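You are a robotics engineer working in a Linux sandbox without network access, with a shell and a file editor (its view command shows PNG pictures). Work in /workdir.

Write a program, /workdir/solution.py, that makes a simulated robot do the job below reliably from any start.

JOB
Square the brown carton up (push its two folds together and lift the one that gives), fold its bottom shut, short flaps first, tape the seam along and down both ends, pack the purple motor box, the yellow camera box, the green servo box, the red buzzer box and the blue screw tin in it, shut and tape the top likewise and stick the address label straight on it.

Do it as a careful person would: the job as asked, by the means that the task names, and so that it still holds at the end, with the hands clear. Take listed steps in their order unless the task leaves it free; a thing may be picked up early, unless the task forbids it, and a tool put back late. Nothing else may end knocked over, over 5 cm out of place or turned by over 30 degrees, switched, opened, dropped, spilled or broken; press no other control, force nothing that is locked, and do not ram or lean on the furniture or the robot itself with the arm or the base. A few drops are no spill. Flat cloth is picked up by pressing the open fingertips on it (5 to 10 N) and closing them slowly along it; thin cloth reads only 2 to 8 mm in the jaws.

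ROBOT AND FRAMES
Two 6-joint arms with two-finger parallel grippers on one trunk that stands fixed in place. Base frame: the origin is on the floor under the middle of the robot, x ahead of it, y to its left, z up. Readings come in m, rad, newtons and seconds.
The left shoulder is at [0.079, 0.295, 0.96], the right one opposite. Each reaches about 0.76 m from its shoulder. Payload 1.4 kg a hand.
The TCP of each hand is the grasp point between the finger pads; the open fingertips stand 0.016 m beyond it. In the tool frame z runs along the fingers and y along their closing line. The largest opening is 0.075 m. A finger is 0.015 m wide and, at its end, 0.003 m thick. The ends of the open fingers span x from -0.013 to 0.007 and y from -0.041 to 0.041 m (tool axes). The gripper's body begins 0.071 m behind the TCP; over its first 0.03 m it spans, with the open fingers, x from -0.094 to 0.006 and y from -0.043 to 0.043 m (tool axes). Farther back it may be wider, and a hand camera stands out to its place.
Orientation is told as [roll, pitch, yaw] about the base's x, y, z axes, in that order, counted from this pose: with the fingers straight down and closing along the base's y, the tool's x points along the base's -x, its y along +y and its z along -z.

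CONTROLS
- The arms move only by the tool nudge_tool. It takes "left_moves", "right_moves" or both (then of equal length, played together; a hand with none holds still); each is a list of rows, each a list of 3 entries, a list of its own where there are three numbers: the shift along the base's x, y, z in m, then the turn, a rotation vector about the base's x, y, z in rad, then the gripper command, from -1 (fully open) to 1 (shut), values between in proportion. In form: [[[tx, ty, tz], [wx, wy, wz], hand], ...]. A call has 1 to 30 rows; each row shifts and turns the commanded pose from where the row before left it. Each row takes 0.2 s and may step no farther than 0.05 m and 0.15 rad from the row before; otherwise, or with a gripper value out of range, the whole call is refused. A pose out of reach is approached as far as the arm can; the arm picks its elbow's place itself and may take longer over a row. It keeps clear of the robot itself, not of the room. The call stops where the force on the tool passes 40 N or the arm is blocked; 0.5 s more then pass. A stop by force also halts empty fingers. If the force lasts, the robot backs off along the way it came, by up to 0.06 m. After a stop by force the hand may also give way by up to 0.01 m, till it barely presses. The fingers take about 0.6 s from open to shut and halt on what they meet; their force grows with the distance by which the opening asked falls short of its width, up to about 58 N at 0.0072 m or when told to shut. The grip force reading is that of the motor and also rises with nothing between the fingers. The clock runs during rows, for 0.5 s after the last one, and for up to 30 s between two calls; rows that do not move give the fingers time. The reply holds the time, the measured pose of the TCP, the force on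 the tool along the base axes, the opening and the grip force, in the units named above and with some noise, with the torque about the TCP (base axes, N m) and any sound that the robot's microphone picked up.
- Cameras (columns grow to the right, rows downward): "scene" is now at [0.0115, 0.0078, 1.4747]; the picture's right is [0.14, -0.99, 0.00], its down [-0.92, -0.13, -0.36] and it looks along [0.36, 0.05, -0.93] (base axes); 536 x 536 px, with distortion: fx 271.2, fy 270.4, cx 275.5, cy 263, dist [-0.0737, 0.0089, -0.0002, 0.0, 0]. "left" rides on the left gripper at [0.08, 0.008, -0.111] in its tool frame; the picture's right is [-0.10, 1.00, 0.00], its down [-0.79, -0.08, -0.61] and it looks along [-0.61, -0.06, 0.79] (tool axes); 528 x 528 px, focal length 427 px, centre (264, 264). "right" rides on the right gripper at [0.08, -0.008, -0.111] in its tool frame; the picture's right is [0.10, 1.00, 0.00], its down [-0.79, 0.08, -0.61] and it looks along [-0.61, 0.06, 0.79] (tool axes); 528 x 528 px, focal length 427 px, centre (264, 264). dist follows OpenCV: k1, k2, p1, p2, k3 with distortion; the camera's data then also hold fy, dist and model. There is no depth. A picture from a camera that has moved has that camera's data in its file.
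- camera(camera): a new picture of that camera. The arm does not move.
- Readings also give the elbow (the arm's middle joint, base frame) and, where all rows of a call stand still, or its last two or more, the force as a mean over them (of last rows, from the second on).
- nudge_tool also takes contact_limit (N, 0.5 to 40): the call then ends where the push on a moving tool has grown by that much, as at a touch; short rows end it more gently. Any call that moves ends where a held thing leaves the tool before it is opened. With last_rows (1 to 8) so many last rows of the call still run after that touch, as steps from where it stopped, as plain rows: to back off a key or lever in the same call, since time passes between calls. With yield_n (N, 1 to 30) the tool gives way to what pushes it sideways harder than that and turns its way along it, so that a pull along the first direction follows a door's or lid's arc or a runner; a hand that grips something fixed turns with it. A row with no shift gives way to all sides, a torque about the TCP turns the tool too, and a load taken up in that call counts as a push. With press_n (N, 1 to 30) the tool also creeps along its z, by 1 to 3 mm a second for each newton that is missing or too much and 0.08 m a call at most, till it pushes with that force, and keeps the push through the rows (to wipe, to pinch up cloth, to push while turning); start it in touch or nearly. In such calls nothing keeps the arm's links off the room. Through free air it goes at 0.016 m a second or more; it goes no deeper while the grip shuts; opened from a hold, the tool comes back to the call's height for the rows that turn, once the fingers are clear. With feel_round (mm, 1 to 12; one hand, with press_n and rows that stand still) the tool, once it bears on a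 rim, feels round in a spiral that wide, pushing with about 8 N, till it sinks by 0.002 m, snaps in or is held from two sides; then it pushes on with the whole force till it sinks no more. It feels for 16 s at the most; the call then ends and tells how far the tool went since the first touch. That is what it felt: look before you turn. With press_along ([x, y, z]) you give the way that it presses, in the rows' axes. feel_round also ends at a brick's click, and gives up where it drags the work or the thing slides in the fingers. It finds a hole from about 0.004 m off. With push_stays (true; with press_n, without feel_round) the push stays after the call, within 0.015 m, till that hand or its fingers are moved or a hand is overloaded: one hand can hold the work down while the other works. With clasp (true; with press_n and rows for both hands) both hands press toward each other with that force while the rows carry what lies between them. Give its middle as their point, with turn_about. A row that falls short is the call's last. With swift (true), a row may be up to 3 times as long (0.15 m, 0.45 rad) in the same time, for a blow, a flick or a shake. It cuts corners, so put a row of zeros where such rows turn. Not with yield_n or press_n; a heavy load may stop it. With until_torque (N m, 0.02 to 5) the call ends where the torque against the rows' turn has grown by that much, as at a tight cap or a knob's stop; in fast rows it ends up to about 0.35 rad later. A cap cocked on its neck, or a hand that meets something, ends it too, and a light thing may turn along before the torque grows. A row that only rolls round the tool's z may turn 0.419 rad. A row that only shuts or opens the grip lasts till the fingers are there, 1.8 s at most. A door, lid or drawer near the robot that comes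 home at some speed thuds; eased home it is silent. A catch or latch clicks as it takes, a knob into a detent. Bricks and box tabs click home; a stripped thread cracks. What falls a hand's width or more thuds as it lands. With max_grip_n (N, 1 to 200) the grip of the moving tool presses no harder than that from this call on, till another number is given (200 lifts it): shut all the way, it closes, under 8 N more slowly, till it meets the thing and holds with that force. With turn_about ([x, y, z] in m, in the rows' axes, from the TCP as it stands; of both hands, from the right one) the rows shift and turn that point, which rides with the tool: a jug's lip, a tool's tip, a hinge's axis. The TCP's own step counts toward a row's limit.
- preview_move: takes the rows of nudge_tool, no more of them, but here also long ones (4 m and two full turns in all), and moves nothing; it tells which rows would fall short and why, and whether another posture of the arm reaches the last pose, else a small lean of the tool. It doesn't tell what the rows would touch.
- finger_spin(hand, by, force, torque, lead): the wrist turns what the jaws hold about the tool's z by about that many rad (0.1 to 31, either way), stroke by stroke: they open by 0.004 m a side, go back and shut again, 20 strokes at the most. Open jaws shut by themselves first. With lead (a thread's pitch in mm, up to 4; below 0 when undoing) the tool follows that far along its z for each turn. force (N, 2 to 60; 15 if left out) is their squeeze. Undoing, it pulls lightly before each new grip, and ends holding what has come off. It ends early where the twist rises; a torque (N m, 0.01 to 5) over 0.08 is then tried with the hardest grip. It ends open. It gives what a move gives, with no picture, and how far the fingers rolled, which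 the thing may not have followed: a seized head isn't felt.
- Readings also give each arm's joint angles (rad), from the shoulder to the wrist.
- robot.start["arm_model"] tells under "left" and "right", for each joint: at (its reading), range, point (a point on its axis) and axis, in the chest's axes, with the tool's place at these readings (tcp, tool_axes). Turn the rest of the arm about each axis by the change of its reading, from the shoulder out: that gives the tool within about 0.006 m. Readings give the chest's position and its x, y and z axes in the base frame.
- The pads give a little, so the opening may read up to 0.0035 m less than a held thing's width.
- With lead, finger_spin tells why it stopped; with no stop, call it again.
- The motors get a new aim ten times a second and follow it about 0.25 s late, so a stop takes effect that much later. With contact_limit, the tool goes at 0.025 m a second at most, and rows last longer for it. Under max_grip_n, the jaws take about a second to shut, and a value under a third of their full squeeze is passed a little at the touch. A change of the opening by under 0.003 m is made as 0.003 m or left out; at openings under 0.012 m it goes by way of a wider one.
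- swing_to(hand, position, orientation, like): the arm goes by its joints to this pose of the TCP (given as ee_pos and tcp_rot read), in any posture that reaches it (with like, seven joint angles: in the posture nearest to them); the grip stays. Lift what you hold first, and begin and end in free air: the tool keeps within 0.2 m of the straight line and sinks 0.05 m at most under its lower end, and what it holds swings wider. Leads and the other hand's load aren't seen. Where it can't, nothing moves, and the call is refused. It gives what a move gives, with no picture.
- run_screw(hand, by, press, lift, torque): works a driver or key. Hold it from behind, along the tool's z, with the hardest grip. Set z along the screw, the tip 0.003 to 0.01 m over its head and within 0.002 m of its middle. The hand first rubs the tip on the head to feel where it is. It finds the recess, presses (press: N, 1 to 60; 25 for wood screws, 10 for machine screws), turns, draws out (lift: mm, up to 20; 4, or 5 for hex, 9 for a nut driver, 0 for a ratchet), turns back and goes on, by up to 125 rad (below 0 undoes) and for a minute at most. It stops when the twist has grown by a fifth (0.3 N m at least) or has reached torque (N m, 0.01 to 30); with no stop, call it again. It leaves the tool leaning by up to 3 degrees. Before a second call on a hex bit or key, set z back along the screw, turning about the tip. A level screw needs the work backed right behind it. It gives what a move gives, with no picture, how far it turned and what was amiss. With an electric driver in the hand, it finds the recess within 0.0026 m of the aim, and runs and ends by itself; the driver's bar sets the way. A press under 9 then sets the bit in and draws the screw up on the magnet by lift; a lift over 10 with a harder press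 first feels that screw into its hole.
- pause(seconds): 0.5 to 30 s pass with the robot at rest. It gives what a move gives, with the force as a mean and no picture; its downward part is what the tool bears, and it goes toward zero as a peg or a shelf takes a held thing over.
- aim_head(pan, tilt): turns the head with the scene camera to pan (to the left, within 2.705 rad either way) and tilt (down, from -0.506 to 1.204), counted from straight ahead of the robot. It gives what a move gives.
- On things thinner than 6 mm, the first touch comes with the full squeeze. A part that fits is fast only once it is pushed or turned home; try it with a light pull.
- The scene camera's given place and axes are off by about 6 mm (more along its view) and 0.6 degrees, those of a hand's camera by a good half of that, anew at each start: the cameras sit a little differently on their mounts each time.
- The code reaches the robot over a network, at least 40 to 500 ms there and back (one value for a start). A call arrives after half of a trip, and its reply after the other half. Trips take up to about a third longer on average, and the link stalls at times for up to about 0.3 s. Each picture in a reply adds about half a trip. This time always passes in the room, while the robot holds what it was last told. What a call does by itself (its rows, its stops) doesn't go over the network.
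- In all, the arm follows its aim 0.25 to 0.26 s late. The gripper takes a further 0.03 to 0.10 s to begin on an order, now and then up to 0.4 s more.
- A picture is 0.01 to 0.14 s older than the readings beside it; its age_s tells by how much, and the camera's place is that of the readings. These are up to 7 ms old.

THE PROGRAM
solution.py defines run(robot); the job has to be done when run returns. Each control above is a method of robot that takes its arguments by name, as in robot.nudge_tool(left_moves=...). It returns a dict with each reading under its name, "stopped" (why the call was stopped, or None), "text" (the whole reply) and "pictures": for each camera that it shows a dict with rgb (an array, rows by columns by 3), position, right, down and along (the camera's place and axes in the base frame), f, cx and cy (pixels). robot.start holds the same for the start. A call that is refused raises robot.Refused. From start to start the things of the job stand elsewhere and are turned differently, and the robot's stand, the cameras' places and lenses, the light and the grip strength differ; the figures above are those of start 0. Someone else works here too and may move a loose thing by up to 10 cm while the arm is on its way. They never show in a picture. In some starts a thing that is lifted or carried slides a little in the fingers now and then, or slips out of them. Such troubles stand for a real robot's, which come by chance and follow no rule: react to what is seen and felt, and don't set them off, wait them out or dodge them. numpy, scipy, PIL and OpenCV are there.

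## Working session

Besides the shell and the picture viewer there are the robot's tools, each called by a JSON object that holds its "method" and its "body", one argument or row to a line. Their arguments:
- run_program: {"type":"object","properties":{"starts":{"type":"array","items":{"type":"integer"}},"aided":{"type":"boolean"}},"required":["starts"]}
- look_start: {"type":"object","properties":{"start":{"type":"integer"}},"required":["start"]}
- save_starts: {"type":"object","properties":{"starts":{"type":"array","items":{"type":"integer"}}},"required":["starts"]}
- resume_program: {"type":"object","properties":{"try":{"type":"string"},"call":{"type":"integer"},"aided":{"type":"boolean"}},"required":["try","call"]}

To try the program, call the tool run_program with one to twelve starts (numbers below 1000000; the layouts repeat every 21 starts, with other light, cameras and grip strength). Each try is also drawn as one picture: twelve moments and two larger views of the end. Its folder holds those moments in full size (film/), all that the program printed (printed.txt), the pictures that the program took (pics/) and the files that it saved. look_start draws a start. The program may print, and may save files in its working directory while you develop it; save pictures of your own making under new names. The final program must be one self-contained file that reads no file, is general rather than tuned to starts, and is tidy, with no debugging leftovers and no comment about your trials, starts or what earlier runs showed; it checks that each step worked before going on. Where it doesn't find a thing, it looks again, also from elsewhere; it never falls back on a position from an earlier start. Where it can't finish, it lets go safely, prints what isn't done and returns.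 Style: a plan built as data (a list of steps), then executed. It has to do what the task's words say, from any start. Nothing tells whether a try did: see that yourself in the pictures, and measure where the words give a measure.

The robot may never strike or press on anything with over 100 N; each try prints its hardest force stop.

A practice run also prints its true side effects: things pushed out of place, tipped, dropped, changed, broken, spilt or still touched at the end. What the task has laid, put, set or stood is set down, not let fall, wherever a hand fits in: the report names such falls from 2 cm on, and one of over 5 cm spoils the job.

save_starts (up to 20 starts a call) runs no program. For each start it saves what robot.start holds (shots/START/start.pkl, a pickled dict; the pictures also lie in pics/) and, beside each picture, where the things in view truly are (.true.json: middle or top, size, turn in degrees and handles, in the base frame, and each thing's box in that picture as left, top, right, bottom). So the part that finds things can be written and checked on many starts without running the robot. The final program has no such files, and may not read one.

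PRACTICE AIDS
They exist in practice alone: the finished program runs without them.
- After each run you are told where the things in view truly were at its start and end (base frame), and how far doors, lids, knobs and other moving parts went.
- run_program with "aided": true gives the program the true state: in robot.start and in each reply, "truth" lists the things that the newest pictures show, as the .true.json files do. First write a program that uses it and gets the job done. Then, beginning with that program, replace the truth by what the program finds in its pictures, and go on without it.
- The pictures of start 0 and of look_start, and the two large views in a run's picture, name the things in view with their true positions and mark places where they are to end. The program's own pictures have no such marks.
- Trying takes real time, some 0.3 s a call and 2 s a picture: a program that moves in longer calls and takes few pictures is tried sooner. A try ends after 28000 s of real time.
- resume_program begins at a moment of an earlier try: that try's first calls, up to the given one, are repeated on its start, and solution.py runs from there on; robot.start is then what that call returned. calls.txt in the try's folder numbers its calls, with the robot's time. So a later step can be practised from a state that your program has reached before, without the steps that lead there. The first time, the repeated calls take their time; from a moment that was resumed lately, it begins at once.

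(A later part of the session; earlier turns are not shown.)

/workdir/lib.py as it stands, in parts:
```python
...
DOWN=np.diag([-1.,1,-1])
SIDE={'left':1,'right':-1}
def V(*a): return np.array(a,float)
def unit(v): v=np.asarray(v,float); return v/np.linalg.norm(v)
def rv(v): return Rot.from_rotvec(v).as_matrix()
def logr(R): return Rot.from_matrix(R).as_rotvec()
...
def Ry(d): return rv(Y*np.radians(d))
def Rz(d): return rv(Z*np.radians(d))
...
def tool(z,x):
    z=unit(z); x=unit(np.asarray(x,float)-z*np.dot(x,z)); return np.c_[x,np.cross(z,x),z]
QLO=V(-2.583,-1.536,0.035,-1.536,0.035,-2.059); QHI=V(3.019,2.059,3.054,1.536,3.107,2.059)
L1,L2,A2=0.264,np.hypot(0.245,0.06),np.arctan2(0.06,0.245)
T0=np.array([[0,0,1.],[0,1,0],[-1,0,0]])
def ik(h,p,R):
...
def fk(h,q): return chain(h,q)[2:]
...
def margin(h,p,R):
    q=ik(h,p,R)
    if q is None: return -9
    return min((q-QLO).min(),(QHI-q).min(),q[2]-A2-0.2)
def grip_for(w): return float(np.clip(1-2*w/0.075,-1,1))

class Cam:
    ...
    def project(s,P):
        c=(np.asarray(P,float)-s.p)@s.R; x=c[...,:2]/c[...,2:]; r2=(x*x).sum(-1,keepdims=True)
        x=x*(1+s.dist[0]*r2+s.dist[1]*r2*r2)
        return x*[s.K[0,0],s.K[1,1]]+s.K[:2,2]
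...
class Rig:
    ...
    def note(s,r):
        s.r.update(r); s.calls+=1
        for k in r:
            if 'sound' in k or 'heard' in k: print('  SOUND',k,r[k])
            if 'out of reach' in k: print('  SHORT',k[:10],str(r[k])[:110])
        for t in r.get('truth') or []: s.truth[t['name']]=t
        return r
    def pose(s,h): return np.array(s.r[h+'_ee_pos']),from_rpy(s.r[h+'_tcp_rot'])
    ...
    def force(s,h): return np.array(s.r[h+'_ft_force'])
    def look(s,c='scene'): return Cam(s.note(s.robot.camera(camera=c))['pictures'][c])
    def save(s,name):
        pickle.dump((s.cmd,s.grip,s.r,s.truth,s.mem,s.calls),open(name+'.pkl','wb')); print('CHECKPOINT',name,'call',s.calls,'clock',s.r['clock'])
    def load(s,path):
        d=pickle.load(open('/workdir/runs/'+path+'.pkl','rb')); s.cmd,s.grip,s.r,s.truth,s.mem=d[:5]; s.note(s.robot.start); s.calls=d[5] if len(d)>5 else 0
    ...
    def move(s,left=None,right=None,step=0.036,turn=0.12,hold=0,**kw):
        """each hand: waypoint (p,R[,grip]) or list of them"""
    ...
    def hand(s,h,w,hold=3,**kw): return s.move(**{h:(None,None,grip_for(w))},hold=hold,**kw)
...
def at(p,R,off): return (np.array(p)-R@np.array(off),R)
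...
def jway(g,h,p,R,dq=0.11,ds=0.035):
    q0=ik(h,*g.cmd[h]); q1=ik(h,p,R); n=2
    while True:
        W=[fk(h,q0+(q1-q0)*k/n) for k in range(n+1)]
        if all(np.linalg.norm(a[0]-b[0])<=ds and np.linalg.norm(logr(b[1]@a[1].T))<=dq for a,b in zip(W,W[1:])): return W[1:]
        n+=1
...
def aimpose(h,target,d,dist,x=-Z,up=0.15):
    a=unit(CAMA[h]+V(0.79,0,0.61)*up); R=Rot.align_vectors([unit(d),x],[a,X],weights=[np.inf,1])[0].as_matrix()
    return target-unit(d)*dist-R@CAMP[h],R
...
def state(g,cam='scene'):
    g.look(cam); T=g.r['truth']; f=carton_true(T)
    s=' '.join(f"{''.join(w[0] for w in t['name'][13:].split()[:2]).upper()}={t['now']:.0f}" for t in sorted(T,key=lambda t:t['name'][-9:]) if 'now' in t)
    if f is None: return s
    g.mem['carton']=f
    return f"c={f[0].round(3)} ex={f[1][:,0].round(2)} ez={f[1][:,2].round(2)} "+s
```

View /workdir/v/b.png

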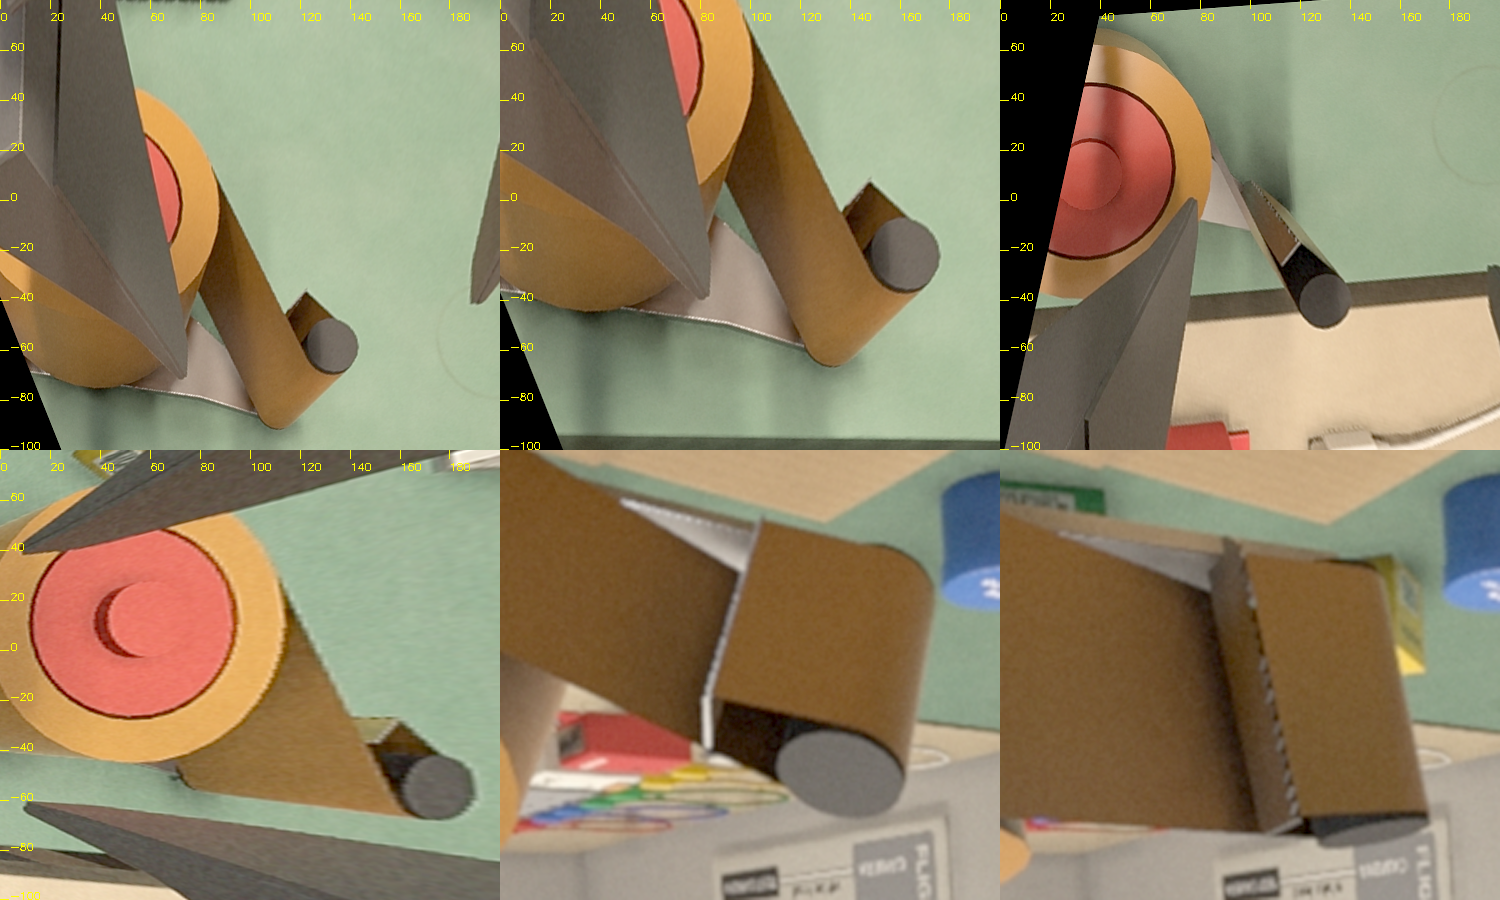

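View /workdir/v/a.png

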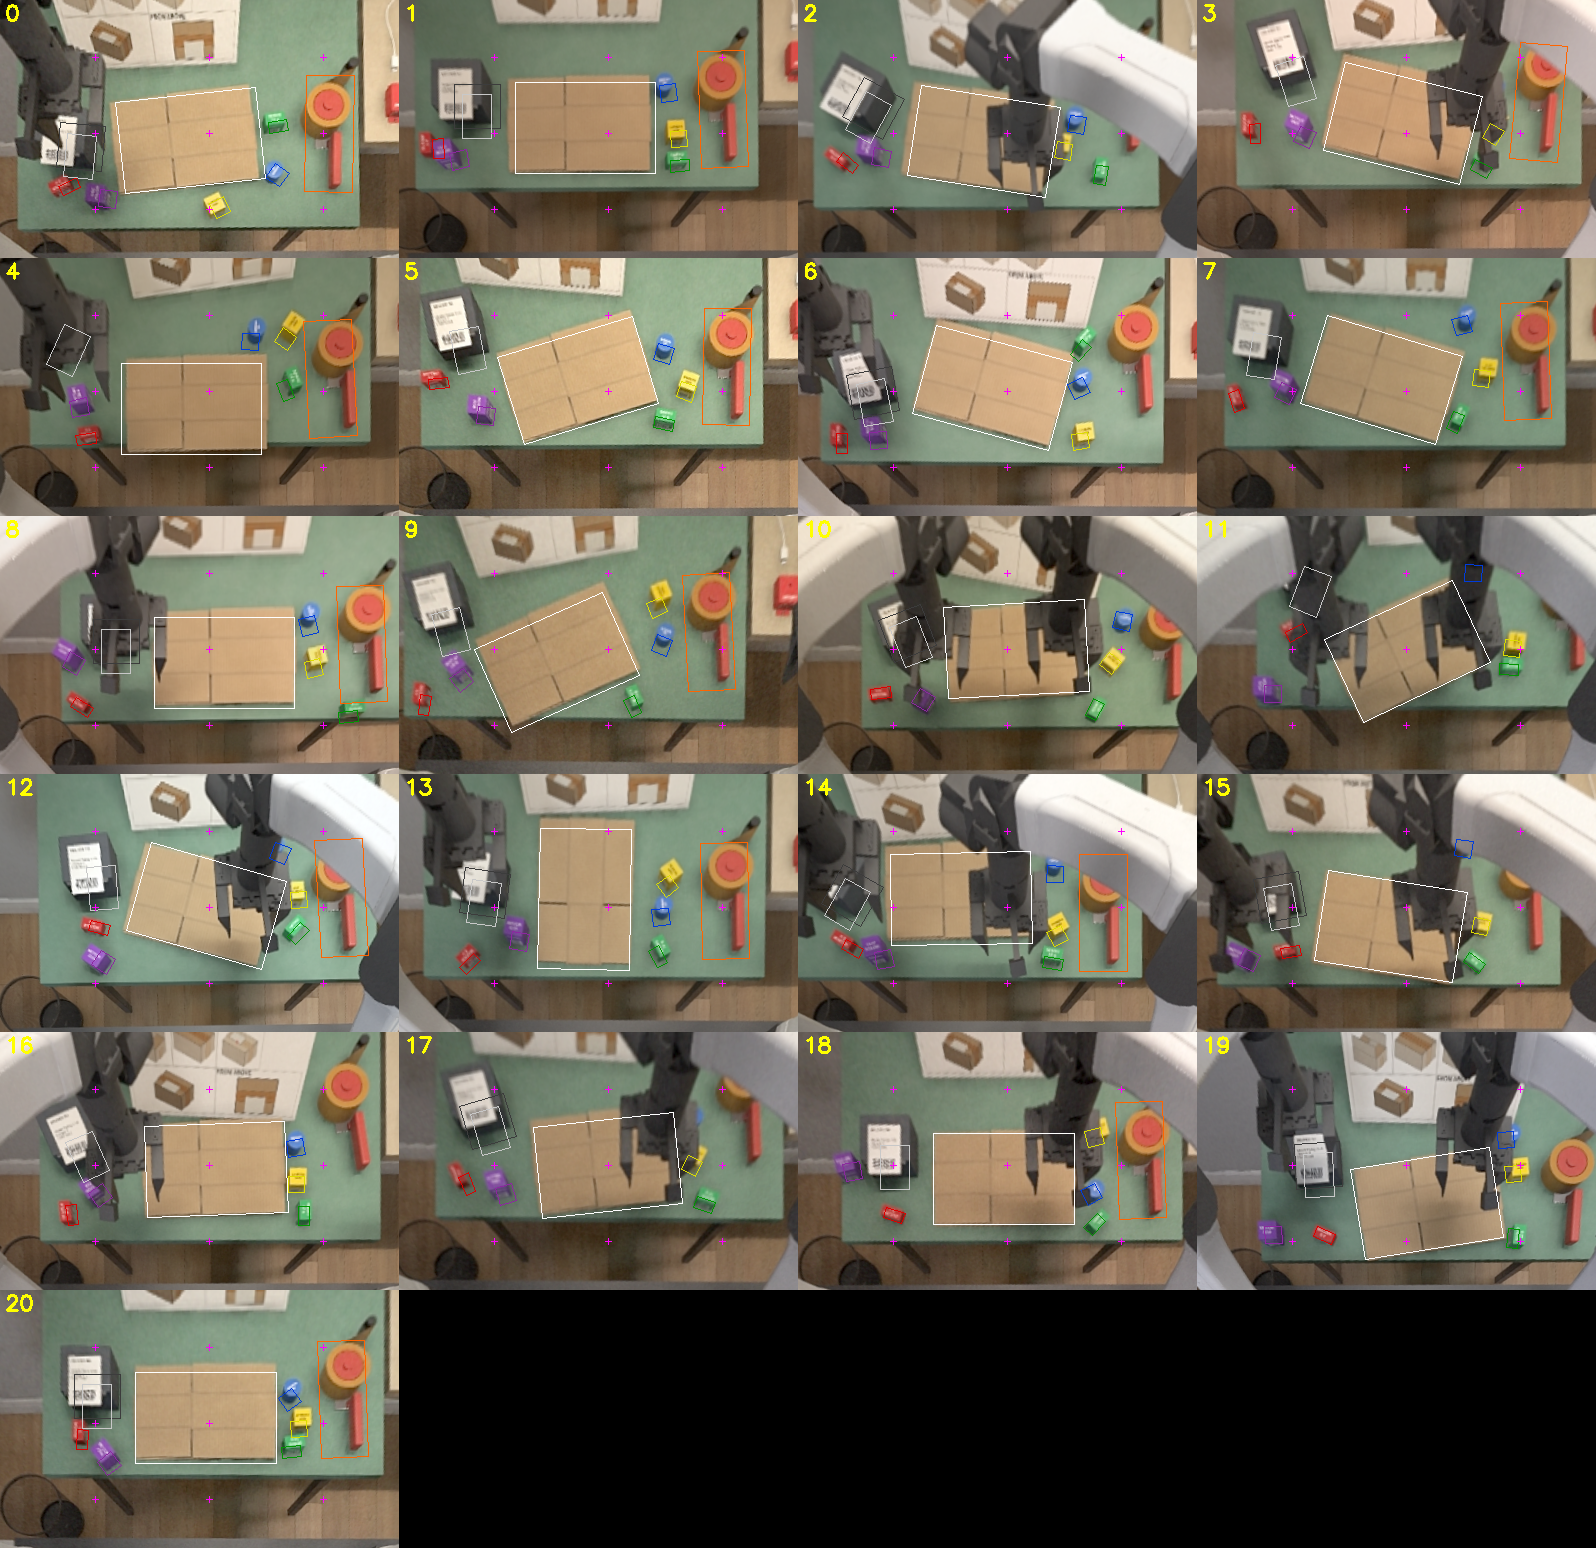

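```bash
cd /workdir && cat > prim.py <<'E'
from lib import *
OTHER={'left':'right','right':'left'}
def flat(v): return unit(np.asarray(v)*V(1,1,0))
def azim(h,p): return flat(p-V(0.06,0.3*SIDE[h],0))
def st(g,keys=('LW','LB','RB','FB','BB')):
    s=state(g); c,R=g.mem['carton']; return f"c={c.round(3)} yaw={np.degrees(np.arctan2(R[1,0],R[0,0])):.0f} up={R[2,2]:.2f} "+' '.join(w for w in s.split() if w[:2] in keys)
def box(g):
    c,R=g.mem['carton']; return c,flat(R[:,0])
def side(b,n):
    """hinge centre, outward normal, half depth for the side whose normal is nearest to n"""
    c,ex=b; ey=np.cross(Z,ex); k=np.argmax([n@v for v in (ex,-ex,ey,-ey)]); n=(ex,-ex,ey,-ey)[k]
    return c+n*(0.112 if k<2 else 0.0765)+Z*(0.042 if k<2 else 0.045),n
def least(h,fn,lo=0,hi=50,m=0.12):
    for pitch in range(lo,hi+1,2):
        if min(margin(h,*w[:2]) for w in fn(pitch))>m: return pitch
    raise Exception('unreachable')
class Servo:
    def __init__(s,g,h,lim=0.025,down=None): s.g,s.h,s.c,s.lim,s.down=g,h,np.zeros(3),lim,down
    def go(s,w,step=0.008,hold=0,gain=0.8,**kw):
        if s.down is not None: s.c[2]=min(s.c[2],-s.down)
        r=s.g.move(**{s.h:(w[0]+s.c,)+tuple(w[1:])},step=step,hold=hold,**kw); s.e=s.g.pose(s.h)[0]-w[0]; s.c=np.clip(s.c-gain*s.e,-s.lim,s.lim); return r
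def fly(g,h,w,z=1.0,grip=None):
    p,R=g.cmd[h]
    W=[]
    for k in range(12):
        q=p+Z*0.015*(k+1)
        if q[2]>z+0.015: break
        for d in range(0,40,3):
            R2=rv(np.cross(Z,azim(h,p))*-np.radians(d))@R
            if margin(h,q,R2)>0.05: break
        W.append((q,R2))
    if W: g.move(**{h:W[1::2]+W[-1:]})
    g.move(**{h:[a+((grip,) if grip is not None else ()) for a in jway(g,h,*w[:2])]},hold=1)
def pinchpose(h,H,n,along,pitch,z=0.056):
    m=np.cross(n,Z); P=H+m*along+Z*z; a=azim(h,P); m=m*np.sign(m@a)
    R=tool(-Z+m*np.tan(np.radians(pitch)),-m); return P,R
def drag(g,h,n0,goal,along=0):
    b=box(g); H,n=side(b,n0); dyaw=np.degrees(np.arctan2(np.cross(b[1],goal[1])[2],b[1]@goal[1]))
    def path(pitch):
        P,R=pinchpose(h,H,n,along,pitch); c1=V(goal[0][0],goal[0][1],b[0][2])
        return [(P+Z*0.05,R)]+[(b[0]+(c1-b[0])*u+Rz(dyaw*u)@(P-b[0]),Rz(dyaw*u)@R) for u in np.linspace(0,1,7)]
    pitch=least(h,path,hi=60,m=0.06); W=path(pitch); print('drag pitch',pitch)
    fly(g,h,W[0],grip=grip_for(0.05)); s=Servo(g,h); s.go(W[0]); s.go(W[1],step=0.015); g.hand(h,0)
    g.move(**{h:[(p+s.c,R) for p,R in W[2:]]},step=0.012,turn=0.08); s.go(W[-1]); s.go(W[-1]); g.hand(h,0.04)
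    g.move(**{h:(g.cmd[h][0]-0.05*g.cmd[h][1][:,2],None)}); print('dragged',st(g))
def press(h,H,n,th,pitch,dz=0,s=0.014,tmax=25,sh=0.008):
    m=np.cross(n,Z); m=m*np.sign(m@azim(h,H)); a=np.radians(th); d=-np.sin(a)*n+np.cos(a)*Z; o=np.cos(a)*n+np.sin(a)*Z; c=H+m*sh
    tilt=np.interp(th,[0,20,60,80,100],[min(0,tmax),min(5,tmax),tmax,tmax,min(tmax,10)])
    R=tool(-Z+m*np.tan(np.radians(pitch))+n*np.tan(np.radians(tilt)),n)
    if th<=45+tmax: return at(c+0.076*d+0.0015*o+Z*dz,R,V(-0.013-s*0.707,0,0.016-s*0.707))
    return at(c+(0.076-s)*d+0.0015*o+Z*dz,R,V(-0.012,0,0.016))
def bracepose(h,H,n,gap,dz=0):
    m=np.cross(n,Z); m=m*np.sign(m@azim(h,H)); best=None
    for k in (0.9,0.6,0.4):
      for x in (-m,m):
        for fw in (0.2,0.4,0.7,1.0):
            w=at(H+n*(0.0015+gap)+Z*(dz-0.03),tool(-Z-n*k+m*fw,x),V(0,0,0.018)); mm=min(margin(h,*w),0.4)+0.01*k
            if best is None or mm>best[0]: best=(mm,w)
    return best[1]
def fold(g,h,n0,top=90,tmax=25,dwell=0):
    k=OTHER[h]; b=box(g); H,n=side(b,n0); H2,n2=side(b,-n0)
    pitch=least(h,lambda p:[press(h,H,n,a,p,tmax=tmax) for a in range(0,top+1,10)]+[press(h,H,n,0,p,0.03,tmax=tmax)],lo=0,m=0.08); print('fold pitch',pitch)
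    w=bracepose(k,H2,n2,-0.012); print('brace margin',margin(k,*w))
    fly(g,k,(w[0]+n2*0.05+Z*0.05,w[1]),grip=1); fly(g,h,press(h,H,n,0,pitch,0.03,tmax=tmax),grip=1)
    g.move(**{k:[(w[0]+n2*0.04,w[1]),w],h:press(h,H,n,0,pitch,0.005,tmax=tmax)},step=0.015)
    s=Servo(g,h,down=0.004)
    for a in range(0,top+1,10):
        s.go(press(h,H,n,a,pitch,tmax=tmax))
        if a%30==0 and a: print(a,g.force(h),(s.e*1000).round(),(s.c*1000).round(),st(g))
    if dwell: g.note(g.robot.pause(seconds=dwell))
    g.move(**{h:[press(h,H,n,a,pitch,0.008,tmax=tmax) for a in (70,50)]+[press(h,H,n,40,pitch,0.03,tmax=tmax)]}); print('folded',st(g))
def unbrace(g,k):
    p,R=g.cmd[k]; g.move(**{k:(p-0.06*R[:,2],R)})
def jawpose(h,H,n,inb,z,w,pitch):
    m=np.cross(n,Z); m=m*np.sign(m@azim(h,H)); R=tool(-Z+m*np.tan(np.radians(pitch)),-m)
    return at(H-m*0.015-n*(inb-w/2)+Z*z,R,V(-0.003,0,0.016))+(grip_for(w),)
def squeeze(g,h,n0):
    H,n=side(box(g),n0); pitch=least(h,lambda p:[jawpose(h,H,n,0.045,0.03,0.075,p)],m=0.05); print('squeeze pitch',pitch)
    J=lambda *a,p=pitch:jawpose(h,H,n,*a,p)
    p2=least(h,lambda p:[J(0.045,0.085,0.075,p=p)],m=0.05)
    fly(g,h,J(0.045,0.085,0.075,p=p2),grip=-1); s=Servo(g,h,lim=0.015); s.go(J(0.045,0.085,0.075,p=p2))
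    for a in [(0.048,0.035,0.075),(0.056,0.015,0.075),(0.058,0.0,0.075),(0.058,-0.02,0.075),(0.045,-0.02,0.055),(0.03,-0.02,0.035),(0.013,-0.02,0.02)]: s.go(J(*a))
    s.go(J(0.003,-0.02,0),hold=3); print('squeezed',g.r[h+'_opening'],st(g))
    s.go(J(0.05,-0.02,0.075),hold=1); g.move(**{h:[J(0.05,0.03,0.075),J(0.045,0.085,0.075,p=p2)]}); print('creased',st(g))
def park(g,h):
    s=SIDE[h]; fly(g,h,(V(0.36,0.36*s,1.03),Ry(-25)@DOWN))
E
cat > solution.py <<'E'
import sys; sys.path.insert(0,'/workdir')
from prim import *
def run(robot):
    g=Rig(robot); g.load('044_start4/b'); print(st(g))
    unbrace(g,'right'); park(g,'left')
    drag(g,'right',-X,(V(0.445,0.0),Y)); g.save('a')
    fold(g,'right',-Y); squeeze(g,'right',-Y); g.save('b')
    unbrace(g,'left'); park(g,'right')
    drag(g,'left',-X,(V(0.47,0.02),Rz(150)@X)); g.save('c')
E
python -c "import prim"
```

```text
(no output)
```

{"method": "resume_program", "body": {
  "try": "044_start4",
  "call": 133,
  "aided": true
}}

```text
start 4: the program ran to its end; ended at 224 s after 61 calls; force stops 0; side effects: none; picture: runs/045_start4/film.png
truly, at the start (base frame, m): brown carton middle [0.453, 0.122, 0.742], turned -90.0 degrees; purple motor box middle [0.457, 0.342, 0.764], turned 11.0 degrees; brown carton inside top [0.414, 0.122, 0.818], turned -90.0 degrees; yellow camera box middle [0.638, -0.199, 0.758], turned -35.0 degrees; green servo box middle [0.503, -0.2, 0.757], turned -158.0 degrees; red buzzer box middle [0.374, 0.324, 0.753], turned 97.0 degrees; blue screw tin middle [0.631, -0.108, 0.756], turned -2.0 degrees; address label middle [0.608, 0.371, 0.815], turned -114.0 degrees; brown carton left bottom flap middle [0.373, 0.157, 0.748], turned to 0.0 degrees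 (shut 90.0, open 0.0); brown carton front bottom flap middle [0.37, 0.122, 0.742], turned to 0.0 degrees (shut 90.0, open 0.0); brown carton left wall middle [0.453, 0.157, 0.748], turned to 2.0 degrees (shut 90.0, open 0.0); brown carton left top flap middle [0.533, 0.158, 0.748], turned to 0.0 degrees (shut 90.0, open 0.0); red tape gun middle [0.534, -0.318, 0.769], turned 3.0 degrees; brown carton front top flap middle [0.537, 0.122, 0.742], turned to 0.0 degrees (shut 90.0, open 0.0); brown carton back bottom flap middle [0.37, -0.028, 0.751], turned to 0.0 degrees (shut 90.0, open 0.0); brown carton back wall middle [0.454, -0.028, 0.751], turned to 178.0 degrees (shut 90.0, open 0.0)
truly, at the end (base frame, m): brown carton middle [0.386, -0.012, 0.861], turned -29.0 degrees; purple motor box middle [0.456, 0.357, 0.764], turned 0.0 degrees; brown carton inside top [0.424, 0.055, 0.901], turned -29.0 degrees; yellow camera box middle [0.638, -0.199, 0.758], turned -35.0 degrees; green servo box middle [0.503, -0.2, 0.757], turned -158.0 degrees; red buzzer box middle [0.374, 0.324, 0.753], turned 97.0 degrees; blue screw tin middle [0.631, -0.108, 0.756], turned -2.0 degrees; address label middle [0.608, 0.371, 0.815], turned -115.0 degrees; brown carton front bottom flap middle [0.386, -0.013, 0.945], turned to -0.6 degrees (shut 90.0, open 0.0); brown carton right bottom flap middle [0.514, 0.005, 0.94], turned to 17.3 degrees (shut 90.0, open 0.0); brown carton back bottom flap middle [0.468, 0.121, 0.945], turned to -3.9 degrees (shut 90.0, open 0.0); brown carton left bottom flap middle [0.361, 0.088, 0.902], turned to 92.4 degrees (shut 90.0, open 0.0); brown carton right wall middle [0.524, -0.001, 0.861], turned to 87.4 degrees (shut 90.0, open 0.0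); brown carton back wall middle [0.467, 0.119, 0.861], turned to 92.6 degrees (shut 90.0, open 0.0); brown carton left wall middle [0.329, 0.108, 0.861], turned to 87.4 degrees (shut 90.0, open 0.0); brown carton front top flap middle [0.386, -0.012, 0.778], turned to 0.7 degrees (shut 90.0, open 0.0)
truly, parts that move: brown carton left bottom flap turns from 90 (shut) to 0 (open) degrees: 0 at the start, 0 to 172 on the way, 92.4 at the end; brown carton front bottom flap turns from 90 (shut) to 0 (open) degrees: 0 at the start, -1.6 to 0.5 on the way, -0.6 at the end; brown carton left wall turns from 90 (shut) to 0 (open) degrees: 2 at the start, 2 to 92.7 on the way, 87.4 at the end; brown carton left top flap turns from 90 (shut) to 0 (open) degrees: 0 at the start, 0 to 1.6 on the way, 1.4 at the end; brown carton front top flap turns from 90 (shut) to 0 (open) degrees: 0 at the start, -0.8 to 5.7 on the way, 0.7 at the end; brown carton back bottom flap turns from 90 (shut) to 0 (open) degrees: 0 at the start, -3.9 to 0 on the way, -3.9 at the end; brown carton back wall turns from 90 (shut) to 0 (open) degrees: 178 at the start, 87.3 to 178 on the way, 92.6 at the end; brown carton right wall turns from 90 (shut) to 0 (open) degrees: 87.4 at the start, 87.4 to 92.7 on the way, 87.4 at the end
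c=[0.502 0.142 0.861] yaw=88 up=-1.00 LW=91 RB=0 LB=93 FB=-1 BB=-4
drag pitch 48
dragged c=[0.447 0.064 0.862] yaw=90 up=-1.00 LW=87 RB=-2 FB=0 BB=-4 LB=93
CHECKPOINT a call 148 clock 167.6
fold pitch 36
brace margin 0.818937176562559
  STOPPED stopped in row 4 (right hand): the held thing left the tool; the commanded pose is now the meas
30 [-3.6 -5.4 -1.9] [ 0.  1. -4.] [-1. -3. -1.] c=[0.449 0.026 0.861] yaw=105 up=-1.00 LW=87 RB=-2 LB=93 FB=-1 BB=-4
60 [-4.3 -8.7 -0.7] [-1. -2. -5.] [-0. -2. -0.] c=[0.449 0.027 0.861] yaw=105 up=-1.00 LW=87 RB=-2 FB=-1 LB=93 BB=-4
90 [ 4.8  8.4 -0.8] [ 1. -2. -6.] [1. 2. 1.] c=[0.448 0.027 0.861] yaw=105 up=-1.00 LW=87 LB=93 FB=-1 RB=-2 BB=-4
folded c=[0.448 0.026 0.861] yaw=105 up=-1.00 LW=87 RB=-2 LB=93 FB=-1 BB=-4
squeeze pitch 8
squeezed 0.0037 c=[0.45  0.003 0.882] yaw=106 up=-0.98 LW=90 RB=27 FB=-1 LB=93 BB=-4
creased c=[0.448 0.025 0.897] yaw=108 up=-0.89 LW=87 RB=17 FB=-1 BB=-4 LB=92
CHECKPOINT b call 181 clock 204.7
drag pitch 26
dragged c=[0.426 0.054 0.861] yaw=150 up=-1.00 LW=87 FB=-1 RB=17 BB=-4 LB=92
CHECKPOINT c call 194 clock 224.3
```

```bash
cd /workdir
cat > solution.py <<'E'
import sys; sys.path.insert(0,'/workdir')
from prim import *
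def run(robot):
    g=Rig(robot)
    P=V(0.42,-0.10,0.90); out=[]
    for name,R,d,gr in (('side',DOWN,V(0,-1,-0.25),1),('side2',Rz(40)@DOWN,V(0.1,-1,-0.25),1),('front',Rz(-90)@DOWN,V(0,-1,-0.25),1),('front',Rz(-70)@DOWN,V(0,-1,-0.25),-1)):
        best=None
        for x in (-Z,X,-X,-Z+X,-Z-X):
            w=aimpose('left',P+Z*0.09,d,0.36,x=x,up=-0.2); m=margin('left',*w)
            if best is None or m>best[0]: best=(m,w)
        print(best[0],margin('right',P,R))
        g.move(right=[a+(gr,) for a in jway(g,'right',P,R)],left=[a+(-1,) for a in jway(g,'left',*best[1])],hold=3)
        c=g.look('left'); out.append((c,g.pose('right'),g.q('right'),g.r['right_opening']))
    pickle.dump(out,open('hand.pkl','wb'))
E
```

```text
(no output)
```

{"method": "run_program", "body": {
  "starts": [1],
  "aided": true
}}

```text
start 1: the program ran to its end; ended at 19 s after 8 calls; force stops 0; side effects: none; picture: runs/046_start1/film.png
truly, at the start (base frame, m): brown carton middle [0.515, 0.135, 0.742], turned -90.0 degrees; purple motor box middle [0.43, 0.392, 0.764], turned 102.0 degrees; brown carton inside top [0.475, 0.135, 0.818], turned -90.0 degrees; yellow camera box middle [0.485, -0.185, 0.758], turned -88.0 degrees; green servo box middle [0.415, -0.188, 0.757], turned -86.0 degrees; red buzzer box middle [0.46, 0.448, 0.753], turned 3.0 degrees; blue screw tin middle [0.606, -0.158, 0.756], turned -83.0 degrees; address label middle [0.545, 0.345, 0.815], turned -90.0 degrees; red tape gun middle [0.564, -0.301, 0.769], turned 2.0 degrees; label feeder middle [0.571, 0.345, 0.777], turned -90.0 degrees; brown carton left bottom flap middle [0.435, 0.17, 0.748], turned to 0.0 degrees (shut 90.0, open 0.0)
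truly, at the end (base frame, m): purple motor box middle [0.43, 0.392, 0.764], turned 102.0 degrees; yellow camera box middle [0.485, -0.185, 0.758], turned -88.0 degrees; green servo box middle [0.415, -0.188, 0.757], turned -86.0 degrees; red buzzer box middle [0.46, 0.448, 0.753], turned 3.0 degrees; blue screw tin middle [0.606, -0.158, 0.756], turned -83.0 degrees; brown carton back bottom flap middle [0.431, -0.015, 0.751], turned to 0.0 degrees (shut 90.0, open 0.0); brown carton back wall middle [0.515, -0.015, 0.751], turned to 178.0 degrees (shut 90.0, open 0.0); brown carton back top flap middle [0.599, -0.015, 0.751], turned to 0.0 degrees (shut 90.0, open 0.0); brown carton left bottom flap middle [0.435, 0.17, 0.748], turned to 0.0 degrees (shut 90.0, open 0.0); brown carton front bottom flap middle [0.431, 0.135, 0.742], turned to 0.0 degrees (shut 90.0, open 0.0); brown carton left wall middle [0.515, 0.17, 0.748], turned to 2.0 degrees (shut 90.0, open 0.0); red tape gun middle [0.564, -0.301, 0.769], turned 2.0 degrees; brown carton left top flap middle [0.595, 0.17, 0.748], turned to 0.0 degrees (shut 90.0, open 0.0); brown carton front top flap middle [0.599, 0.135, 0.742], turned to 0.0 degrees (shut 90.0, open 0.0); label feeder middle [0.571, 0.345, 0.777], turned -90.0 degrees
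truly, parts that move: brown carton left bottom flap turns from 90 (shut) to 0 (open) degrees: 0 at the start, 0 to 0 on the way, 0 at the end; brown carton right bottom flap turns from 90 (shut) to 0 (open) degrees: -0 at the start, -0 to -0 on the way, -0 at the end; brown carton back bottom flap turns from 90 (shut) to 0 (open) degrees: 0 at the start, 0 to 0 on the way, 0 at the end; brown carton right wall turns from 90 (shut) to 0 (open) degrees: 2 at the start, 2 to 2 on the way, 2 at the end; brown carton back wall turns from 90 (shut) to 0 (open) degrees: 178 at the start, 178 to 178 on the way, 178 at the end; brown carton back top flap turns from 90 (shut) to 0 (open) degrees: 0 at the start, 0 to 0 on the way, 0 at the end; brown carton front bottom flap turns from 90 (shut) to 0 (open) degrees: 0 at the start, 0 to 0 on the way, 0 at the end; brown carton left wall turns from 90 (shut) to 0 (open) degrees: 2 at the start, 2 to 2 on the way, 2 at the end
0.654645512780949 0.2601535834715678
0.7600009348117367 0.2447387353505328
0.654645512780949 0.07929584425417846
0.654645512780949 0.38156077532164634
```

```bash
cd /workdir && cat > t7.py <<'E'
from lib import *
D=pickle.load(open('runs/046_start1/hand.pkl','rb')); ims=[]
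def grid(cam,p,R,a,off,rng,res=0.0005):
    u=np.arange(rng[0],rng[1],res); v=np.arange(-0.27,0.05,res); U,W=np.meshgrid(u,v)
    P=p+U[...,None]*R[:,a]+W[...,None]*R[:,2]+R@off; uv=cam.project(P).astype(np.float32)
    im=cv2.remap(cam.rgb,uv[...,0],uv[...,1],cv2.INTER_CUBIC); im=(255*(im/255.)**0.55).astype(np.uint8)
    for k in np.arange(np.ceil(rng[0]*50),rng[1]*50):
        x=int((k/50-rng[0])/res); cv2.line(im,(x,0),(x,8),(255,255,0)); cv2.putText(im,'%d'%(k*20),(x-8,20),0,0.35,(255,255,0))
        for j in np.arange(-13,3): cv2.circle(im,(x,int((j/50+0.27)/res)),1,(255,255,0),-1)
    for k in np.arange(-13,3):
        y=int((k/50+0.27)/res); cv2.putText(im,'%d'%(k*20),(0,y+4),0,0.35,(255,255,0))
    return im
c,(p,R),q,o=D[0]; ims.append(grid(c,p,R,0,V(0,0,0),(-0.14,0.13)))
c,(p,R),q,o=D[2]; ims.append(grid(c,p,R,1,V(0,0,0),(-0.09,0.09)))
c,(p,R),q,o=D[3]; ims.append(grid(c,p,R,1,V(0,0,0),(-0.09,0.09)))
cv2.imwrite('v/a.png',np.hstack(ims)[...,::-1])
E
python t7.py
```

```text
(no output)
```

View /workdir/v/a.png

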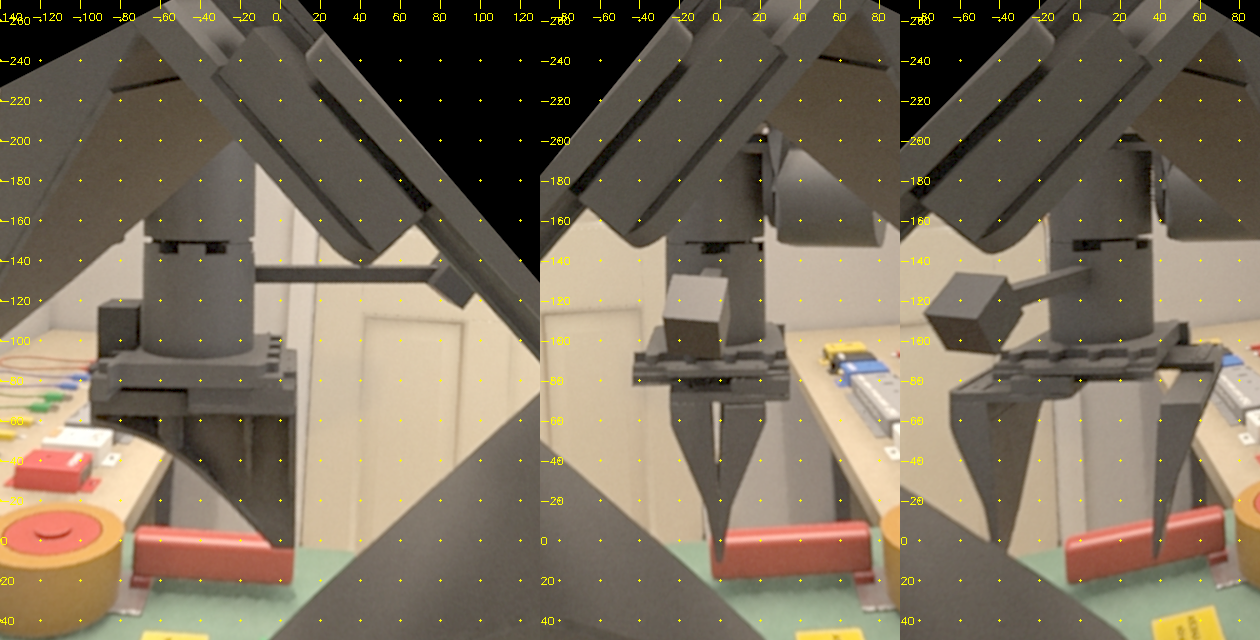

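```bash
cd /workdir && cat > plan.py <<'E'
from lib import *
OTHER={'left':'right','right':'left'}
def turn(axis,a):
    c,s=np.cos(a),np.sin(a); i,j=(axis+1)%3,(axis+2)%3; R=np.zeros((len(a),3,3)); R[:,axis,axis]=1
    R[:,i,i]=R[:,j,j]=c; R[:,i,j]=-s; R[:,j,i]=s; return R
def hand_balls(h,w):
    B=[]
    for s in(-1,1):
        for z,x0,t in((0.012,-0.009,0.003),(0,-0.018,0.005),(-0.015,-0.032,0.007),(-0.03,-0.046,0.008),(-0.045,-0.062,0.009),(-0.062,-0.083,0.011)):
            B+=[(x,s*(w/2+t*0.9),z,t+0.001) for x in np.linspace(x0,0.006-t,2+int(-x0/0.025))]
    B+=[(x,y,-0.086,0.016) for x in(-0.079,-0.044,-0.009) for y in(-0.028,0,0.028)]
    B+=[(-0.044,0,z,0.031) for z in(-0.12,-0.15,-0.18)]+[(x,0,-0.128,0.007) for x in(0,0.02,0.04,0.06)]+[(0.088,0.008*SIDE[h],-0.122,0.017)]
    return np.array(B)
def balls(h,Q,local):
    s=SIDE[h]; Q=np.atleast_2d(Q); R=turn(2,-s*Q[:,0]); p1=V(0.06,0.3*s,0.96)+R[:,:,0]*0.02
    R=R@turn(1,Q[:,1]); p2=p1+R[:,:,2]*0.264
    R=R@turn(1,Q[:,2]-np.pi/2); p2b=p2+R[:,:,2]*0.055; p3=p2+R@V(0.245,0,0.06)
    R=R@turn(1,Q[:,3]); p4=p3+R[:,:,0]*0.074; motor=p4+R[:,:,2]*0.055
    R=R@turn(2,s*(Q[:,4]-np.pi/2))@turn(0,-s*Q[:,5]); p=p4+R@V(0.1663,0,-0.044); R=R@T0
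    arm=[p1+(p2-p1)*u for u in(0.4,0.7,1)]+[p2b+(p3-p2b)*u for u in(0,0.25,0.5,0.75,1)]+[p4,motor]
    C=np.concatenate([np.stack(arm,1),p[:,None]+np.einsum('nij,kj->nki',R,local[:,:3])],1)
    return C,np.r_[[0.042]*3,[0.036]*5,0.034,0.036,local[:,3]]
def gaps(h,Q,local,boxes,other=None):
    """least distance to each box (and last to the other arm) for each posture"""
    C,r=balls(h,Q,local); out=[]
    for c,R,half in boxes:
        d=np.abs((C-c)@R)-half; out.append((np.linalg.norm(np.maximum(d,0),axis=2)+np.minimum(d.max(2),0)-r).min(1))
    if other is not None:
        D=np.sqrt(np.maximum((C**2).sum(2)[...,None]+(other[0]**2).sum(1)-2*C@other[0].T,0)); out.append((D-r[:,None]-other[1]).min((1,2))-0.015)
    return np.array(out).T
WEIGHT=V(0.45,0.4,0.35,0.25,0.2,0.12)
def route(h,q0,q1,local,boxes,other,keep=0.03,seed=0):
    need=np.minimum(keep,gaps(h,[q0,q1],local,boxes,other).min(0)-0.004); rng=np.random.default_rng(seed)
    def dist(a,b): return np.linalg.norm((a-b)*WEIGHT,axis=-1)
    def free(a,b): return (gaps(h,np.linspace(a,b,2+int(dist(a,b)/0.012)),local,boxes,other)>=need).all()
    if free(q0,q1): return [q0,q1]
    lo=np.maximum(QLO+0.08,np.minimum(q0,q1)-0.7); hi=np.minimum(QHI-0.04,np.maximum(q0,q1)+0.7); lo[2]=max(lo[2],A2+0.25)
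    trees=[([q0],[-1]),([q1],[-1])]; path=None
    def grow(tree,q,reach):
        i=int(np.argmin(dist(np.array(tree[0]),q))); a=tree[0][i]; b=a+(q-a)*min(1,reach/max(dist(a,q),1e-9))
        if not free(a,b): return None
        tree[0].append(b); tree[1].append(i); return b
    def back(tree):
        i=len(tree[0])-1; P=[]
        while i>=0: P.append(tree[0][i]); i=tree[1][i]
        return P
    for it in range(3000):
        b=grow(trees[it%2],rng.uniform(lo,hi),rng.choice([0.04,0.12]))
        if b is not None and grow(trees[1-it%2],b,9) is not None: path=back(trees[0])[::-1]+back(trees[1])[1:]; break
    if path is None: return None
    for it in range(80):
        i,j=sorted(rng.integers(0,len(path)-1,2))
        if i==j: continue
        a=path[i]+(path[i+1]-path[i])*rng.random(); b=path[j]+(path[j+1]-path[j])*rng.random()
        if free(a,b): path=path[:i+1]+[a,b]+path[j+1:]
    out=[path[0]]; i=0
    while i<len(path)-1:
        i=next(j for j in range(len(path)-1,i,-1) if j==i+1 or free(path[i],path[j])); out.append(path[i])
    return out
def rows_of(h,path,ds=0.035,dq=0.11):
    W=[]
    for a,b in zip(path,path[1:]):
        n=1
        while True:
            w=[fk(h,q) for q in np.linspace(a,b,n+1)]
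            if all(np.linalg.norm(u[0]-v[0])<=ds and np.linalg.norm(logr(v[1]@u[1].T))<=dq for u,v in zip(w,w[1:])): break
            n+=1
        W+=w[1:]
    return W
I3=np.eye(3)
FIXED=[(V(0.6,0,0.64),I3,V(0.36,0.9,0.10)),(V(0.0,0,0.79),I3,V(0.165,0.42,0.108)),(V(0,0,1.2),I3,V(0.06,0.05,0.4))]
def carton_boxes(c,R,ang):
    """ang: dict like {'LB':deg}; walls as one block"""
    out=[(c,R,V(0.1135,0.078,0.0465))]
    for k,n,d,half,zh in(('L',X,0.112,0.073,0.042),('R',-X,0.112,0.073,0.042),('F',-Y,0.0765,0.11,0.045),('B',Y,0.0765,0.11,0.045)):
        for e,s in(('B',-1),('T',1)):
            a=np.radians(ang.get(k+e,0)); u=-np.sin(a)*n+np.cos(a)*Z*s; m=np.cross(Z,n)
            out.append((c+R@(n*d+Z*s*zh+u*0.038),R@np.c_[u,m,np.cross(u,m)],V(0.038,half,0.0015)))
    return out
def truth_boxes(g):
    T=g.truth; out=list(FIXED)+[(V(g.mem.get('board',0.74)+0.05,0,0.9),I3,V(0.05,0.3,0.2))]
    for n,t in T.items():
        if n.split()[0] in('purple','yellow','green','blue','label','address') or n=='red buzzer box' or (n=='red tape gun' and not g.mem.get('gun_held')):
            out.append((np.array(t['centre']),Rz(t['yaw']),np.array(t['size'])/2))
    ang={''.join(w[0] for w in n[13:].split()[:2]).upper():t['now'] for n,t in T.items() if 'now' in t}
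    return out+carton_boxes(*g.mem['carton'],ang)
def local_of(g,h,w=None):
    B=hand_balls(h,max(g.r[h+'_opening'],w or 0))
    return np.vstack([B,g.mem['load'][h]]) if h in g.mem.get('load',{}) else B
def other_of(g,h):
    k=OTHER[h]; C,r=balls(k,g.q(k),local_of(g,k)); return C[0],r
def goto(g,h,w,width=None,ds=0.035,dq=0.11):
    q0=ik(h,*g.cmd[h]); q0=g.q(h) if q0 is None else q0; q1=ik(h,*w[:2]); assert q1 is not None and margin(h,*w[:2])>0,'goto unreachable'
    loc=local_of(g,h,width); B=truth_boxes(g); o=other_of(g,h); e=gaps(h,q1,loc,B,o)[0]
    if e.min()<0.004: print('  goal close',e.argmin(),len(B),e.min().round(3))
    P=route(h,q0,q1,loc,B,o); assert P is not None,'no route'
    return g.move(**{h:[a+((grip_for(width),) if width is not None else ()) for a in rows_of(h,P,ds,dq)]},hold=1)
def clear(g,h,w,width=0):
    q=ik(h,*w[:2]); return None if q is None else gaps(h,q,hand_balls(h,width),truth_boxes(g),other_of(g,h))[0]
E
python - <<'E'
import re
s=open('/workdir/prim.py').read()
s=s.replace("from lib import *\nOTHER={'left':'right','right':'left'}","from plan import *")
a=s.index('def fly('); b=s.index('def pinchpose')
s=s[:a]+s[b:]
a=s.index('def drag('); 
s=s[:a]+'''def drag(g,h,n0,goal,along=0):
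    b=box(g); H,n=side(b,n0); dyaw=np.degrees(np.arctan2(np.cross(b[1],goal[1])[2],b[1]@goal[1]))
    def path(pitch):
        P,R=pinchpose(h,H,n,along,pitch); c1=V(goal[0][0],goal[0][1],b[0][2])
        return [(P+Z*0.055,R)]+[(b[0]+(c1-b[0])*u+Rz(dyaw*u)@(P-b[0]),Rz(dyaw*u)@R) for u in np.linspace(0,1,7)]
    pitch=least(h,path,hi=60,m=0.06); W=path(pitch); print('drag pitch',pitch)
    goto(g,h,W[0],0.05); s=Servo(g,h); s.go(W[0]); s.go(W[1],step=0.015); g.hand(h,0)
    g.move(**{h:[(p+s.c,R) for p,R in W[2:]]},step=0.012,turn=0.08); s.go(W[-1]); s.go(W[-1]); g.hand(h,0.04)
    g.move(**{h:(g.cmd[h][0]+Z*0.055,None)}); print('dragged',st(g))
def lean(h,P,R,pitch): return rv(np.cross(azim(h,P),Z)*np.radians(pitch))@R
def bracepose(h,H,n,gap,along=0):
    m=np.cross(n,Z); m=m*np.sign(m@azim(h,H)); best=None
    for k in (0.8,0.55):
      for x in (-m,m):
        for fw in (0.1,0.4,0.7,1.0):
            w=at(H+m*along+n*(0.0015+gap)-Z*0.025,tool(-Z-n*k+m*fw,x),V(0,0,0.018)); mm=min(margin(h,*w),0.4)+0.01*k
            if best is None or mm>best[0]: best=(mm,w)
    return best[1]
def brace(g,k,n0,along=0,into=0.012):
    H,n=side(box(g),n0); w=bracepose(k,H,n,-into,along); goto(g,k,(w[0]+n*0.05,w[1]),0); g.move(**{k:w},step=0.015)
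def unbrace(g,k):
    p,R=g.cmd[k]; g.move(**{k:(p-0.04*flat(R[:,2])+Z*0.01,R)})
def jawpose(h,H,n,inb,z,w,pitch,along=-0.012):
    m=np.cross(n,Z); m=m*np.sign(m@azim(h,H)); R=tool(-Z+m*np.tan(np.radians(pitch)),-m)
    return at(H+m*along-n*(inb-w/2)+Z*z,R,V(-0.003,0,0.016))+(grip_for(w),)
def shortflap(g,h,n0,r=0.058):
    brace(g,OTHER[h],-n0,-0.012); print('braced',st(g)); H,n=side(box(g),n0)
    def J(inb,z,w=0.075): return jawpose(h,H,n,inb,z,w,least(h,lambda p:[jawpose(h,H,n,inb,z,w,p)],m=0.06))
    def A(a): a=np.radians(a); return J(r*np.sin(a)-0.005*np.cos(a),r*np.cos(a)+0.002*np.sin(a))
    goto(g,h,J(-0.035,r),0.075); s=Servo(g,h,lim=0.02); s.go(J(-0.02,r))
    for a in range(0,111,10):
        s.go(A(a))
        if a%30==0 and a: print(a,g.force(h),(s.e*1000).round(),(s.c*1000).round(),st(g))
    for a in [(0.045,-0.02,0.055),(0.03,-0.02,0.035),(0.013,-0.02,0.02)]: s.go(J(*a))
    s.go(J(0.003,-0.02,0),hold=3); print('squeezed',g.r[h+'_opening'],st(g))
    s.go(J(0.05,-0.02,0.075),hold=1); g.move(**{h:[J(0.05,0.03)]}); print('creased',st(g)); unbrace(g,OTHER[h])
def park(g,h):
    s=SIDE[h]; goto(g,h,(V(0.36,0.36*s,1.03),Ry(-25)@DOWN))
'''
open('/workdir/prim.py','w').write(s)
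E
cat > solution.py <<'E'
import sys; sys.path.insert(0,'/workdir')
from prim import *
def run(robot):
    g=Rig(robot); g.load('035_start4/a'); print(st(g))
    g.move(left=(g.cmd['left'][0]+V(-0.03,0.0,0.04),None))
    drag(g,'left',-X,(V(0.45,0.02),Y)); g.save('a')
    shortflap(g,'left',Y); g.save('b')
    shortflap(g,'right',-Y); g.save('c')
E
python - <<'E'
import sys,time; sys.path.insert(0,'/workdir')
from prim import *
class G(Rig):
    def __init__(s): pass
g=G(); g.cmd,g.grip,g.r,g.truth,g.mem=pickle.load(open('/workdir/runs/035_start4/a.pkl','rb'))[:5]
print(g.cmd['left'],clear(g,'left',g.cmd['left'],0.03).round(3))
q=g.q('left'); print(np.abs(balls('left',q,np.zeros((1,4)))[0][0,-1]-fk('left',q)[0]).max())
H,n=side(box(g),Y); w=jawpose('left',H,n,-0.035,0.058,0.075,16); print(clear(g,'left',w,0.075).round(3))
t=time.time(); P=route('left',ik('left',g.cmd['left'][0]+V(-0.03,0,0.04),g.cmd['left'][1]),ik('left',*w[:2]),hand_balls('left',0.075),truth_boxes(g),other_of(g,'left')); print(np.array(P),time.time()-t)
E
```

```text
(array([0.545, 0.136, 1.021]), array([[-0.    ,  0.8829,  0.4695],
       [ 1.    , -0.    , -0.    ],
       [-0.    ,  0.4695, -0.8829]])) [0.258 0.103 0.181 0.17  0.284 0.378 0.359 0.316 0.318 0.273 0.397 0.257 0.09  0.105 0.208 0.076 0.206 0.113 0.226 0.024 0.182 0.218]
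2.220446049250313e-16
[0.219 0.118 0.218 0.209 0.171 0.511 0.494 0.205 0.433 0.165 0.559 0.174 0.06  0.021 0.144 0.242 0.289 0.053 0.158 0.069 0.171 0.414]
[[ 0.5042  0.5835  0.843   1.2794  1.7996 -1.1174]
 [ 0.1283  0.4793  1.0905  1.1989  1.7171 -0.6266]
 [-0.0217  0.4077  1.296   1.1319  1.6043 -0.1987]
 [-0.0488  0.3875  1.366   1.1092  1.5571 -0.0479]] 0.21391868591308594
```

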